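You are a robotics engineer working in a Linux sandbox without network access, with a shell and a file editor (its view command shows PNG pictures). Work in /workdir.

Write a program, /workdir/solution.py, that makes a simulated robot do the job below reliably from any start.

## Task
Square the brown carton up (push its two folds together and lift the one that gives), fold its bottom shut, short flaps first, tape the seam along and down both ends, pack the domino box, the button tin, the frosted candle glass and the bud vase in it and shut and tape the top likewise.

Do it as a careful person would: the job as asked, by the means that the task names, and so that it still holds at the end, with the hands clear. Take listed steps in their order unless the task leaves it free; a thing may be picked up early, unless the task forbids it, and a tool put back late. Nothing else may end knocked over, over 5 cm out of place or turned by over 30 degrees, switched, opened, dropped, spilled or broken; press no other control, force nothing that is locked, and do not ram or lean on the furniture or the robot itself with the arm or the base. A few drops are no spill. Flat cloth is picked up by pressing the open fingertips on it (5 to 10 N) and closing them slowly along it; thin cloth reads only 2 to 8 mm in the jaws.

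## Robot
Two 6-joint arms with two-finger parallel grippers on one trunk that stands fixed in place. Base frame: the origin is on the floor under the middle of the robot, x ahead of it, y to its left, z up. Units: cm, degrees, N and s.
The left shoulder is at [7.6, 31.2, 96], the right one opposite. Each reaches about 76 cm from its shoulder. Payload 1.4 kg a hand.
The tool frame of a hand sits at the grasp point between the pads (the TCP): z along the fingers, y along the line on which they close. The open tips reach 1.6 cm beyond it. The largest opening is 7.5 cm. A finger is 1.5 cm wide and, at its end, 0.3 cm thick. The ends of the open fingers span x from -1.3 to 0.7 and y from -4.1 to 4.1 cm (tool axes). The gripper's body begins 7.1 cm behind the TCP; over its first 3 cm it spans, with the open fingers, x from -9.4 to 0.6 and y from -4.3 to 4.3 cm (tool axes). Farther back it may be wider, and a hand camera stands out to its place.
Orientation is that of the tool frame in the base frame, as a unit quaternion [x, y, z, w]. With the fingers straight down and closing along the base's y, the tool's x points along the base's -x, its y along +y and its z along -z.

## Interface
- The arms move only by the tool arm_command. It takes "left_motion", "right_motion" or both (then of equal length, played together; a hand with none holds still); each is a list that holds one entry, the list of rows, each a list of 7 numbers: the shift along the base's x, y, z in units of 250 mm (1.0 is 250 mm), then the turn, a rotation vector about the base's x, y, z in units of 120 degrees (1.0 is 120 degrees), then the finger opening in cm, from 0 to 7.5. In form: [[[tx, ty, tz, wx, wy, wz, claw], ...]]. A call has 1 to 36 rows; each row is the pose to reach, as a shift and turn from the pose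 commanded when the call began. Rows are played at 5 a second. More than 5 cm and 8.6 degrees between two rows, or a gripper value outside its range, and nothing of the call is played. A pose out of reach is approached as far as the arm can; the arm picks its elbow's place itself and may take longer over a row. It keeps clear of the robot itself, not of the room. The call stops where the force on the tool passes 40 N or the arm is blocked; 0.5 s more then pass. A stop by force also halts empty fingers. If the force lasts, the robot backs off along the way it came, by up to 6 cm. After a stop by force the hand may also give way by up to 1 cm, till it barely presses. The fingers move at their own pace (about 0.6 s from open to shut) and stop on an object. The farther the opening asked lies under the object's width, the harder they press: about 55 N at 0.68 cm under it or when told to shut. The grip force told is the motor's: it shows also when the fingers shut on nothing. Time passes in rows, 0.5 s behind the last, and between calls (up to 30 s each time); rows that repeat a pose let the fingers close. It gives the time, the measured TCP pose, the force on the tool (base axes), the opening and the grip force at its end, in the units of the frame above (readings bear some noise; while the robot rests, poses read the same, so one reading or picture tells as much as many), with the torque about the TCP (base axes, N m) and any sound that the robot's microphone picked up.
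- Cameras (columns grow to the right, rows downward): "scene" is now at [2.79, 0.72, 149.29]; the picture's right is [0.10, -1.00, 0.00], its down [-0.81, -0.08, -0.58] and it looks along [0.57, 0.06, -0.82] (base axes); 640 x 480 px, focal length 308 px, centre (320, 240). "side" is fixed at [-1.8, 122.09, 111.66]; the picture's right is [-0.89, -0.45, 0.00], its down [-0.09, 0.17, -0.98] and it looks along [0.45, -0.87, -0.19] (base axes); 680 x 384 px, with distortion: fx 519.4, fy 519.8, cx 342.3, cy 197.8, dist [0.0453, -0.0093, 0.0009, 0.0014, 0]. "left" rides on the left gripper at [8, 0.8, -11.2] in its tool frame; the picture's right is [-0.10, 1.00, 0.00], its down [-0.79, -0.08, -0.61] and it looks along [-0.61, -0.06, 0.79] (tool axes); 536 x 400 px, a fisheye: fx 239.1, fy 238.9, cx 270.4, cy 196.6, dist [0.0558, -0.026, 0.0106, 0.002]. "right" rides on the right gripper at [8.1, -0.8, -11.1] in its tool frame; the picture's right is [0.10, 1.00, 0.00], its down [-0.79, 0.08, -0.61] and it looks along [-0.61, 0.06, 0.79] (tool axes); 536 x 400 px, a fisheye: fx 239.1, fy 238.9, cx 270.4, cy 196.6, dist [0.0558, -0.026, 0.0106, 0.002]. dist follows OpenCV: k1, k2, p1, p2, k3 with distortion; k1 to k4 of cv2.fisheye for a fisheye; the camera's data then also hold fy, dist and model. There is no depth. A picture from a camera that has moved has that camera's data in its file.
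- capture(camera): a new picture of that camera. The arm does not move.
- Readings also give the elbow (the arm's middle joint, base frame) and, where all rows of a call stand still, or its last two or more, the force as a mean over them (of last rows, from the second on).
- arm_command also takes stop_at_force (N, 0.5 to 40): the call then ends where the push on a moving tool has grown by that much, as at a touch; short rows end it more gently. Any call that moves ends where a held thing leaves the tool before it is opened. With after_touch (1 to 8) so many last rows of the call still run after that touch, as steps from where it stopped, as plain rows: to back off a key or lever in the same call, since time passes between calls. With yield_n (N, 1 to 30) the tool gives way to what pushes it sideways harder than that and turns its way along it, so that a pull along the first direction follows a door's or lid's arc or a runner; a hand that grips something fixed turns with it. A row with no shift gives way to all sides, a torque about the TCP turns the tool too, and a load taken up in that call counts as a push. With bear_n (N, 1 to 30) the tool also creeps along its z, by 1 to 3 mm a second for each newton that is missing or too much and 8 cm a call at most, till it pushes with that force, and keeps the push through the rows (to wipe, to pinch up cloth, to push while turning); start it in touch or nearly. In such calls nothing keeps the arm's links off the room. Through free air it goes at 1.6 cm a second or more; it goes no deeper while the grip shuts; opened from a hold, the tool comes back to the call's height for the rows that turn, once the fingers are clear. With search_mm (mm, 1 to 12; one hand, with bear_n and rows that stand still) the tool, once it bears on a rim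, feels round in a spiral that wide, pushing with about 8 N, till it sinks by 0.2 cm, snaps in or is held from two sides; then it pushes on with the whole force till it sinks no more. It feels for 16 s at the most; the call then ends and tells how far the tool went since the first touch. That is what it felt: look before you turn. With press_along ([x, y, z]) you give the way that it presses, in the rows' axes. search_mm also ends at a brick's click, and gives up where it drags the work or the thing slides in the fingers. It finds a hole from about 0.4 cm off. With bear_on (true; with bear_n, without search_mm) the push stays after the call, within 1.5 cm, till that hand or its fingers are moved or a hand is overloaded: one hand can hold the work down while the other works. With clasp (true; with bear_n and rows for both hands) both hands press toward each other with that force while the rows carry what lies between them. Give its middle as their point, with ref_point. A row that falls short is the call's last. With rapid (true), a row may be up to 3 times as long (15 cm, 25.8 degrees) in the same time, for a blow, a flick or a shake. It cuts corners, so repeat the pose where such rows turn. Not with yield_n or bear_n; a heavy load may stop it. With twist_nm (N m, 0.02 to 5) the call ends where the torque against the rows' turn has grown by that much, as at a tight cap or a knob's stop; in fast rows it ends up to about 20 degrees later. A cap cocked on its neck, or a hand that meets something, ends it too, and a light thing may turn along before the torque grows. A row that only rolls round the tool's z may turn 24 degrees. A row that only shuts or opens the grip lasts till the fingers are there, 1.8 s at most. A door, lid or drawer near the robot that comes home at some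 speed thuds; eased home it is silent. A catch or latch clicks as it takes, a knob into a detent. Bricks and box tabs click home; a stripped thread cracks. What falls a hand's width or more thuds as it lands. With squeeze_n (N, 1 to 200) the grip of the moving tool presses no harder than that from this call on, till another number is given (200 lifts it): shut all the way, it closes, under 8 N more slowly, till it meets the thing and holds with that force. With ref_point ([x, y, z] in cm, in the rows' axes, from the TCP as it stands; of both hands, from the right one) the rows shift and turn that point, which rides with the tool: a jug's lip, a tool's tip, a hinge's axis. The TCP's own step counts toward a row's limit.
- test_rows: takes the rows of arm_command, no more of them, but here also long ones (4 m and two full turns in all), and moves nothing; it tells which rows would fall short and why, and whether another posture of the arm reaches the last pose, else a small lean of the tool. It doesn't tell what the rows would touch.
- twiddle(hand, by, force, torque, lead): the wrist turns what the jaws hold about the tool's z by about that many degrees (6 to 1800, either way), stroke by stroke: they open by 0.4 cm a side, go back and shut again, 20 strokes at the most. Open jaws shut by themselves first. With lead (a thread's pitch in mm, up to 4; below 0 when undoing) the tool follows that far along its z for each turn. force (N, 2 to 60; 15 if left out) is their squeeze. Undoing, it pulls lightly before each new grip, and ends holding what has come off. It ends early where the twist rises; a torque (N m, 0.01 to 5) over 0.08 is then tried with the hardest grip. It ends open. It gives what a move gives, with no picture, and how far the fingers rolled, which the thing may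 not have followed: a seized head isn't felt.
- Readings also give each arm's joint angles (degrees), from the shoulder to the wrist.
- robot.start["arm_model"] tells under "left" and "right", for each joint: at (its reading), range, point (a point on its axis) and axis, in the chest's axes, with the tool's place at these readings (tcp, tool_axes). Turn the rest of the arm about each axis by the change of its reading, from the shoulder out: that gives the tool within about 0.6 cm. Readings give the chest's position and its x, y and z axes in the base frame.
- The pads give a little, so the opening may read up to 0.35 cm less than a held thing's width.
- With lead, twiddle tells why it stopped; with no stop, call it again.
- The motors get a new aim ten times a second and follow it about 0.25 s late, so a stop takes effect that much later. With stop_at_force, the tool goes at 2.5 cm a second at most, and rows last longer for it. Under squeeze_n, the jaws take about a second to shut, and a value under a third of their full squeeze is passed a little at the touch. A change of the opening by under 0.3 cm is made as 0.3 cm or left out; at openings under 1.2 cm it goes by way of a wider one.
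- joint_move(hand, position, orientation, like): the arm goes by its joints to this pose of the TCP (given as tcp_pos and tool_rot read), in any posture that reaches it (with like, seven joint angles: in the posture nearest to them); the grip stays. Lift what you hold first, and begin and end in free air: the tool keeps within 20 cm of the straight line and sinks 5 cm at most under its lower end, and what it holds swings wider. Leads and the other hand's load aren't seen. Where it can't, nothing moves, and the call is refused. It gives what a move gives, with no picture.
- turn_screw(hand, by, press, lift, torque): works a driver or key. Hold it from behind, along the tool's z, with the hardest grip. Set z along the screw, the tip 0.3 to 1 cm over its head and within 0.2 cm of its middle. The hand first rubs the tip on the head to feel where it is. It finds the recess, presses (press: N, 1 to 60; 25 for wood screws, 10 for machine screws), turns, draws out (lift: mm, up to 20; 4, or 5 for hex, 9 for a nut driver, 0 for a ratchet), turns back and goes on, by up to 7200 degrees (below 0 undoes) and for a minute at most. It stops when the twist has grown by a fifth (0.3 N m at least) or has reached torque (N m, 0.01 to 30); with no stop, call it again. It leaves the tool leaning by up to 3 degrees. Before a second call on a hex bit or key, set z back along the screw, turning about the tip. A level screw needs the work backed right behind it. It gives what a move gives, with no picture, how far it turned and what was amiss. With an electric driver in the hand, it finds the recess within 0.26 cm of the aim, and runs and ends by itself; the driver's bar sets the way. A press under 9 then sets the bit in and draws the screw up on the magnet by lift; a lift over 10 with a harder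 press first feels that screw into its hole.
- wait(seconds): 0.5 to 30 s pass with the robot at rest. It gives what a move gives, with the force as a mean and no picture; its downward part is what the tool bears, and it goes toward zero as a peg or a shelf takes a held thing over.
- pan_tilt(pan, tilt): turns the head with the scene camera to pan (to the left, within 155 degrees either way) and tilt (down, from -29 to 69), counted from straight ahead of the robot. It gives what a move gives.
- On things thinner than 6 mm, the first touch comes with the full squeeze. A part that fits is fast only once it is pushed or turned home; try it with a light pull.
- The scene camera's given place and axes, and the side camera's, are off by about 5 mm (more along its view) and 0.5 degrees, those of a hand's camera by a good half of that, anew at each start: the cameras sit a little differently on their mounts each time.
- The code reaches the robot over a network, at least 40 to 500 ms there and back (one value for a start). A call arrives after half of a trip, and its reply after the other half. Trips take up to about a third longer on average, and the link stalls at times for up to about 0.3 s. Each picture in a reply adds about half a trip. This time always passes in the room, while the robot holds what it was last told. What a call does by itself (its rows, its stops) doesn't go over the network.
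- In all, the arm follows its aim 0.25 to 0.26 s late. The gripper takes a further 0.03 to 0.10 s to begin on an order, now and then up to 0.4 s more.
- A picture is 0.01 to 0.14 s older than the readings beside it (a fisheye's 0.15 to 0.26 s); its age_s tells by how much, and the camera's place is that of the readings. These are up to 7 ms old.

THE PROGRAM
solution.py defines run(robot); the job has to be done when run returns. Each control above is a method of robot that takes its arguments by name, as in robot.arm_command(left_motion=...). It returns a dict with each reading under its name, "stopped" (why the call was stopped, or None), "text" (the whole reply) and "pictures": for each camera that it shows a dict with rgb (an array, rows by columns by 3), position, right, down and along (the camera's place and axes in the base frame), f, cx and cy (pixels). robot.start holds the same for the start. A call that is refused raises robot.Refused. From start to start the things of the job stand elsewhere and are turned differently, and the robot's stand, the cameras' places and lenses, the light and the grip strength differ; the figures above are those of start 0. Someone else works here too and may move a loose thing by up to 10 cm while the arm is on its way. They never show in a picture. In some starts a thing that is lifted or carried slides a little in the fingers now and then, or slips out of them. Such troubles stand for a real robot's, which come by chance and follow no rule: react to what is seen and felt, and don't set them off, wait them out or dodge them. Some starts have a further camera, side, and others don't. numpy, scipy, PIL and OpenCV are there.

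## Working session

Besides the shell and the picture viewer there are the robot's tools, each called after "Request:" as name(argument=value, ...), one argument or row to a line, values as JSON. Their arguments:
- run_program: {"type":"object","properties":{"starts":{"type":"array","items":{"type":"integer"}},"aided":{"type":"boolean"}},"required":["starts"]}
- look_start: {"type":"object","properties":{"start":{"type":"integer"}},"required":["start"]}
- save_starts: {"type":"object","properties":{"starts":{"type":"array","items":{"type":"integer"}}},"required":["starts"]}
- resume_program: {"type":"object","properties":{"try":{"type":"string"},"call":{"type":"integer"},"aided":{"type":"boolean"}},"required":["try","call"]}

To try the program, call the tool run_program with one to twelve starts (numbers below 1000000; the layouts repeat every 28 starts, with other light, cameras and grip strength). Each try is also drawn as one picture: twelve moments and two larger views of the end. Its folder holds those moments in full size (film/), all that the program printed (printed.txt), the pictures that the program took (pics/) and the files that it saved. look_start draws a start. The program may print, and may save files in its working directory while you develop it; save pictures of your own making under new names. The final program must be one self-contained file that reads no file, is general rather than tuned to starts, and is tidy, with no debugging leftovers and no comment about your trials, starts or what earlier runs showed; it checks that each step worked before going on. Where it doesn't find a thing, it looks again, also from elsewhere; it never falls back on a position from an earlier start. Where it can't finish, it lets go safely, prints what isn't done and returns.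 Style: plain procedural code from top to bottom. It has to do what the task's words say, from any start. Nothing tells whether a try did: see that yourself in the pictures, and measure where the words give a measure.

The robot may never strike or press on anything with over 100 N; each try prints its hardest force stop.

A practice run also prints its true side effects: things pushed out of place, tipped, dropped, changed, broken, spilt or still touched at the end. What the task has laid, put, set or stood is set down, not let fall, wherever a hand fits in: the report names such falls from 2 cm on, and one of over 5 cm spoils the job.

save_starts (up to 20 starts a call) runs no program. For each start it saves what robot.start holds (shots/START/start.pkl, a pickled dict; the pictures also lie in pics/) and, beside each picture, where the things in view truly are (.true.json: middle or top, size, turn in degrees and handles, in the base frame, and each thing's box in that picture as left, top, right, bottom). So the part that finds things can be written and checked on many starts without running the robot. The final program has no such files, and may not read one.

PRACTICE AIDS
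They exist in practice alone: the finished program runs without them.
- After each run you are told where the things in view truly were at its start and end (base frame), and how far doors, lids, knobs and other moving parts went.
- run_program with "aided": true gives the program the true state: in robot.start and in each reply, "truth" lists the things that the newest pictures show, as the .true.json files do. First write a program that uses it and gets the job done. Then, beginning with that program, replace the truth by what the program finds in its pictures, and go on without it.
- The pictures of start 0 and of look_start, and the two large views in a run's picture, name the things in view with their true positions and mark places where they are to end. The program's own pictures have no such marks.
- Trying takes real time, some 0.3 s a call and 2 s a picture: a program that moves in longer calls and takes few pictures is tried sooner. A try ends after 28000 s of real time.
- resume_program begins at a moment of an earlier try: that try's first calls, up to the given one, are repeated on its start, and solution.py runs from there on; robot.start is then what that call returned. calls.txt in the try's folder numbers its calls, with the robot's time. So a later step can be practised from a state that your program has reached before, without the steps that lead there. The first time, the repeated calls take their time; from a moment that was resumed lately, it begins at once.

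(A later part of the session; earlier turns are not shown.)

```bash
cd /workdir; ls src dev; wc -l src/* dev/*.py
```

```text
dev:
cam.py
e1.py
e10.py
e11.py
e12.py
e13.py
e14.py
e15.py
e2.py
e3.py
e4.py
e5.py
e6.py
e7.py
e8.py
e9.py
gun0.py
hooks.py
kin.py
main.py
map1.py
map2.py
map3.py
mot.py
q1.py
q2.py
sq.py
st1.py
st2.py
st3.py
st4.py

src:
10_kin.py
20_motion.py
40_carton.py
50_things.py
  171 src/10_kin.py
  132 src/20_motion.py
  185 src/40_carton.py
   82 src/50_things.py
   40 dev/cam.py
   20 dev/e1.py
   28 dev/e10.py
    9 dev/e11.py
   22 dev/e12.py
   15 dev/e13.py
   31 dev/e14.py
    7 dev/e15.py
   41 dev/e2.py
   11 dev/e3.py
   30 dev/e4.py
   32 dev/e5.py
   24 dev/e6.py
   18 dev/e7.py
   21 dev/e8.py
    6 dev/e9.py
   79 dev/gun0.py
  106 dev/hooks.py
  102 dev/kin.py
   27 dev/main.py
   24 dev/map1.py
   33 dev/map2.py
   22 dev/map3.py
  221 dev/mot.py
   12 dev/q1.py
   22 dev/q2.py
   33 dev/sq.py
  112 dev/st1.py
   73 dev/st2.py
   52 dev/st3.py
   41 dev/st4.py
 1884 total
```

```bash
cd /workdir; cat src/10_kin.py src/20_motion.py
```

```text
"""Makes up a flat carton, tapes its bottom, packs four things in it, and shuts and tapes its top.

Lengths are in cm, angles in degrees, forces in N. A pose is (place, axes) or (place, axes, opening).
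"""
import itertools

import cv2
import numpy as np
from scipy import ndimage, optimize
from scipy.spatial.transform import Rotation

X, Y, Z = np.eye(3)
TABLE = 74.0
SIDE = {'left': 1.0, 'right': -1.0}
OTHER = {'left': 'right', 'right': 'left'}
DOWN = np.diag([-1.0, 1.0, -1.0])


class Trouble(Exception):
    """A step did not work."""


# ---------------------------------------------------------------- geometry

def vec(*numbers):
    return np.array(numbers, float)


def unit(v):
    return np.asarray(v, float) / np.linalg.norm(v)


def sin(angle):
    return np.sin(np.radians(angle))


def cos(angle):
    return np.cos(np.radians(angle))


def bearing(v):
    return np.degrees(np.arctan2(v[1], v[0]))


def wrap(angle, period=360):
    return (angle + period / 2) % period - period / 2


def turned(v):
    return cv2.Rodrigues(np.radians(v))[0]


def rot(axis, angle):
    return turned(unit(axis) * angle)


def rotvec(R):
    return Rotation.from_matrix(R).as_rotvec(degrees=True)


def frame(z, x):
    """Tool axes with the fingers along z and the camera side as near to x as may be."""
    z = unit(z)
    x = unit(x - z * np.dot(x, z))
    return np.column_stack([x, np.cross(z, x), z])


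def leaning(toward, lean):
    """Tool axes with the fingers down, but pointing toward this side by lean; the camera is on the other side."""
    return frame(toward * sin(lean) - Z * cos(lean), -toward)


# ---------------------------------------------------------------- the arms

LOW = vec(-148, -88, 2, -88, 2, -118)
HIGH = vec(173, 118, 175, 88, 178, 118)
STIFFNESS = vec(80, 80, 80, 10, 10, 10)


def joints_for(hand, p, R):
    """The six joint angles of a pose, and the degrees left to the nearest joint's end (below 0: out of reach)."""
    s = SIDE[hand]
    w = p - 16.63 * R[:, 2] - 4.4 * R[:, 0] - vec(6, 30 * s, 96)
    pan = bearing(w)
    A = rot(Z, -pan) @ R
    pitch = bearing((A[2, 2], A[0, 2])) % 360
    lean = np.degrees(np.arcsin(np.clip(A[1, 2], -1, 1)))
    out, up = np.hypot(w[0], w[1]) - 2 - 7.4 * sin(pitch), w[2] - 7.4 * cos(pitch)
    stretch = (out ** 2 + up ** 2 - 26.4 ** 2 - 25.224 ** 2) / (2 * 26.4 * 25.224)
    bend = np.degrees(np.arccos(np.clip(stretch, -1, 1)))
    shoulder = bearing((up, out)) - bearing((26.4 + 25.224 * cos(bend), 25.224 * sin(bend)))
    elbow = bend + 13.76
    roll = bearing(((rot(Y, pitch) @ rot(X, -lean)).T @ A)[:, 0])
    q = vec(-s * pan, shoulder, elbow, pitch - shoulder - elbow, 90 + s * lean, -s * roll)
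    return q, min((q - LOW).min(), (HIGH - q).min(), bend - 10 if stretch < 1 else -10 - 100 * (stretch - 1))


def chain(hand, q):
    """The tool's place and axes at these joint angles, with a point on each joint's axis and that axis."""
    s = SIDE[hand]
    p, R = vec(6, 30 * s, 96), np.eye(3)
    links = (((0, 0, 0), -s * Z, 0), ((2, 0, 0), Y, 0), ((0, 0, 26.4), Y, 90), ((24.5, 0, 6), Y, 90),
             ((0, 0, -7.4), s * X, 90), ((0, 0, 0), s * Z, 0))
    points, axes = [], []
    for (shift, axis, zero), angle in zip(links, q):
        p = p + R @ shift
        points.append(p)
        axes.append(R @ axis)
        R = R @ turned(axis * (angle - zero))
    return p + R @ vec(-4.4, 0, -16.63), R @ DOWN, np.array(points), np.array(axes)


def room(hand, p, R):
    return joints_for(hand, p, R)[1]


def reachable(hand, p, R, margin=3.0):
    """The tool's axes, turned as little as is needed for the arm to reach p."""
    for _ in range(30):
        if room(hand, p, R) >= margin:
            break
        R = max((rot(axis, d) @ R for axis in (X, Y, Z) for d in (-1.5, 1.5)), key=lambda Q: room(hand, p, Q))
    return R


def loaded(hand, p, R, push, at=(0, 0, 1.3), twist=(0, 0, 0)):
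    """The pose to ask for so that the soft arm rests at p, R while a point of the tool pushes with this force."""
    q = joints_for(hand, p, R)[0]
    _, _, points, axes = chain(hand, q)
    torque = np.cross(axes, (p + R @ at - points) / 100) @ push + axes @ twist
    return chain(hand, q + np.degrees(torque / STIFFNESS))[:2]


def tips_at(hand, tip, R, opening, push=(0, 0, 0)):
    """The pose that puts the point between the fingertips at tip, pushing with this force."""
    R = reachable(hand, tip - 1.5 * R[:, 2], R, 5)
    return (*loaded(hand, tip - 1.5 * R[:, 2], R, push), opening)


def hand_balls(hand, p, R, opening):
    """Balls (x, y, z, radius) that fill the fingers, the hand, its camera and the wrist."""
    balls = []
    for z, back, half in ((1.3, -0.7, 0.2), (0.2, -1.8, 0.35), (-1.2, -3.0, 0.55), (-2.8, -4.4, 0.75),
                          (-4.4, -6.0, 0.95), (-6.0, -8.3, 1.15)):
        for x in np.linspace(0.6 - half, back, int(2 - back / 1.3)):
            balls += [(x, s * (opening / 2 + half), z, half) for s in (1, -1)]
    balls += [(x, y, -8.0, 0.95) for x in np.linspace(-8.6, -0.2, 6) for y in np.linspace(-3.5, 3.5, 5)]
    balls += [(-4.4, 0, z, 3.0) for z in (-11, -13, -15, -17.5)] + [(-8.2, 0, -9.6, 1.5)]
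    balls += [(x, 0.6 * SIDE[hand], -11.8, 0.6) for x in (0, 1.5, 3, 4.5, 6)] + [(8.4, 0.8 * SIDE[hand], -11.8, 1.9)]
    balls = np.array(balls)
    balls[:, :3] = p + balls[:, :3] @ R.T
    return balls


def arm_balls(hand, p, R):
    """Balls that fill the wrist motor and the two long links."""
    _, _, points, axes = chain(hand, joints_for(hand, p, R)[0])
    balls = [(*(points[4] + SIDE[hand] * d * axes[4]), 4.0) for d in (0.0, 4.0, 8.0)]
    for a, b in ((3, 2), (2, 1)):
        balls += [(*(points[a] + f * (points[b] - points[a])), 4.5) for f in np.linspace(0, 1, 7)]
    return np.array(balls)


def gap_to_block(balls, middle, axes, half):
    """The least distance from the balls to a block (below 0 inside it)."""
    d = np.abs((balls[:, :3] - middle) @ axes) - half
    return (np.linalg.norm(np.maximum(d, 0), axis=1) + np.minimum(d.max(1), 0) - balls[:, 3]).min()


def gap_to_trunk(balls):
    return (np.maximum(balls[:, 0] - 16.5, balls[:, 2] - 91.5) - balls[:, 3]).min()


# ---------------------------------------------------------------- moving

LINK = {}       # the robot and its last reply
AIM = {}        # for each hand: the pose that is wanted
SENT = {}       # the pose that was commanded for it
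HEADING = {}    # the way that each joint last went, from -1 to 1
LAG = {}        # how far each joint stays behind its command by friction, going up and going down


def begin(robot):
    LINK.update(robot=robot, reply=robot.start)
    for hand in SIDE:
        AIM[hand] = (*pose(hand), float(np.clip(opening(hand), 0, 7.5)))
        SENT[hand] = pose(hand)
        HEADING[hand] = np.zeros(6)
        LAG[hand] = np.array([[0.2, 0.9, 0.8, 1.3, 0.8, 0.9]] * 2)


def call(name, **arguments):
    reply = getattr(LINK['robot'], name)(**arguments)
    if 'left_tcp_pos' in reply:
        LINK['reply'] = reply
    return reply


def pose(hand):
    reply = LINK['reply']
    return vec(*reply[hand + '_tcp_pos']), Rotation.from_quat(reply[hand + '_tool_rot']).as_matrix()


def tips(hand):
    p, R = pose(hand)
    return p + 1.5 * R[:, 2]


def opening(hand):
    return LINK['reply'][hand + '_gripper_width']


def between(a, b, f):
    return a[0] + f * (b[0] - a[0]), turned(f * rotvec(b[1] @ a[1].T)) @ a[1]


def rows_apart(a, b, shift, turn):
    return max(np.linalg.norm(b[0] - a[0]) / shift, np.linalg.norm(rotvec(b[1] @ a[1].T)) / turn)


def lead(hand, before, after):
    """The command that takes the hand to a pose: each joint is sent ahead by what friction keeps it back."""
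    q = joints_for(hand, *after[:2])[0]
    way = HEADING[hand] = np.clip(HEADING[hand] + (q - joints_for(hand, *before[:2])[0]) / 0.3, -1, 1)
    q = q + way * np.where(way > 0, *LAG[hand])
    return (*chain(hand, np.clip(q, LOW + 0.5, HIGH - 0.5))[:2], after[2])


def move(left=None, right=None, speed=20.0, turn=38.0, **how):
    """Takes one or both hands through their poses, in step with each other. Returns the robot's words."""
    ways = {hand: way if isinstance(way, list) else [way] for hand, way in (('left', left), ('right', right)) if way}
    track = {hand: [] for hand in ways}
    for k in range(max(map(len, ways.values()))):
        start = dict(AIM)
        goal = {hand: way[min(k, len(way) - 1)] for hand, way in ways.items()}
        count = int(max(rows_apart(start[hand], goal[hand], speed / 5, turn / 5) for hand in ways) + 0.999) or 1
        for f in np.arange(1, count + 1) / count:
            step = {}
            for hand in ways:
                p, R = between(start[hand], goal[hand], f)
                before, AIM[hand] = AIM[hand], (p, reachable(hand, p, R), goal[hand][2])
                step[hand] = (track[hand][-1] if track[hand] else SENT[hand], lead(hand, before, AIM[hand]))
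            parts = int(max(rows_apart(*pair, 4.9, 8.5) for pair in step.values())) + 1
            for hand, (a, b) in step.items():
                track[hand] += [(*between(a, b, part / parts), b[2]) for part in range(1, parts + 1)]
    words = ''
    for first in range(0, len(next(iter(track.values()))), 36):
        rows = {hand + '_motion': [[[*((p - SENT[hand][0]) / 25).tolist(), *(rotvec(R @ SENT[hand][1].T) / 120).tolist(),
                                     float(g)] for p, R, g in track[hand][first:first + 36]]] for hand in ways}
        reply = call('arm_command', **rows, **how)
        words += reply['text']
        short = [hand for hand in ways if reply['stopped'] or hand + ' hand out of reach' in reply['text']]
        for hand in ways:
            SENT[hand] = pose(hand) if hand in short else track[hand][first:first + 36][-1][:2]
        if short:
            for hand in ways:
                AIM[hand], HEADING[hand] = (*SENT[hand], AIM[hand][2]), np.zeros(6)
            raise Trouble('an arm was stopped on its way')
    return words


def settle(*hands):
    """Learns from where the free hands came to rest how much their joints lag, and makes up for it."""
    for _ in range(2):
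        off = [hand for hand in hands if np.linalg.norm(AIM[hand][0] - pose(hand)[0]) > 0.25]
        for hand in hands:
            missing = joints_for(hand, *AIM[hand][:2])[0] - joints_for(hand, *pose(hand))[0]
            for row, way in enumerate((1, -1)):
                went = HEADING[hand] * way > 0.9
                LAG[hand][row, went] = np.clip(LAG[hand][row] + way * missing, 0, 4)[went]
            back = (np.abs(missing) > 0.3) & (HEADING[hand] * np.sign(missing) <= 0.9)
            HEADING[hand][back] = np.sign(missing)[back]
        if not off:
            break
        move(**{hand: AIM[hand] for hand in off})


def swing(hand, goal, start=None):
    """Poses that take the hand to the goal by turning all joints evenly."""
    q0, q1 = (joints_for(hand, *end[:2])[0] for end in (start or AIM[hand], goal))
    count = int(np.abs(q1 - q0).max() / 12) + 1
    return [(*chain(hand, q0 + f * (q1 - q0))[:2], goal[2]) for f in np.arange(1, count + 1) / count]


def grip(hand, width, force=30):
    """Opens or shuts the fingers where they are, and tells how wide they stand."""
    move(**{hand: [(*AIM[hand][:2], width)] * 2}, squeeze_n=force)
    return opening(hand)


def shifted(hand, by, width=None):
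    p, R, g = AIM[hand]
    return p + by, R, g if width is None else width


def felt(hand, at=(0, 0, 1.3)):
    """The force with which a point of the tool pushes, from how far the joints stand off their aim."""
    p, R = pose(hand)
    q = joints_for(hand, p, R)[0]
    _, _, points, axes = chain(hand, q)
    torque = STIFFNESS * np.radians(joints_for(hand, *AIM[hand][:2])[0] - q)
    trust = vec(1, 1, 1, 4, 6, 6)
    return np.linalg.lstsq(np.cross(axes, (p + R @ at - points) / 100) * trust[:, None], torque * trust, rcond=None)[0]
```

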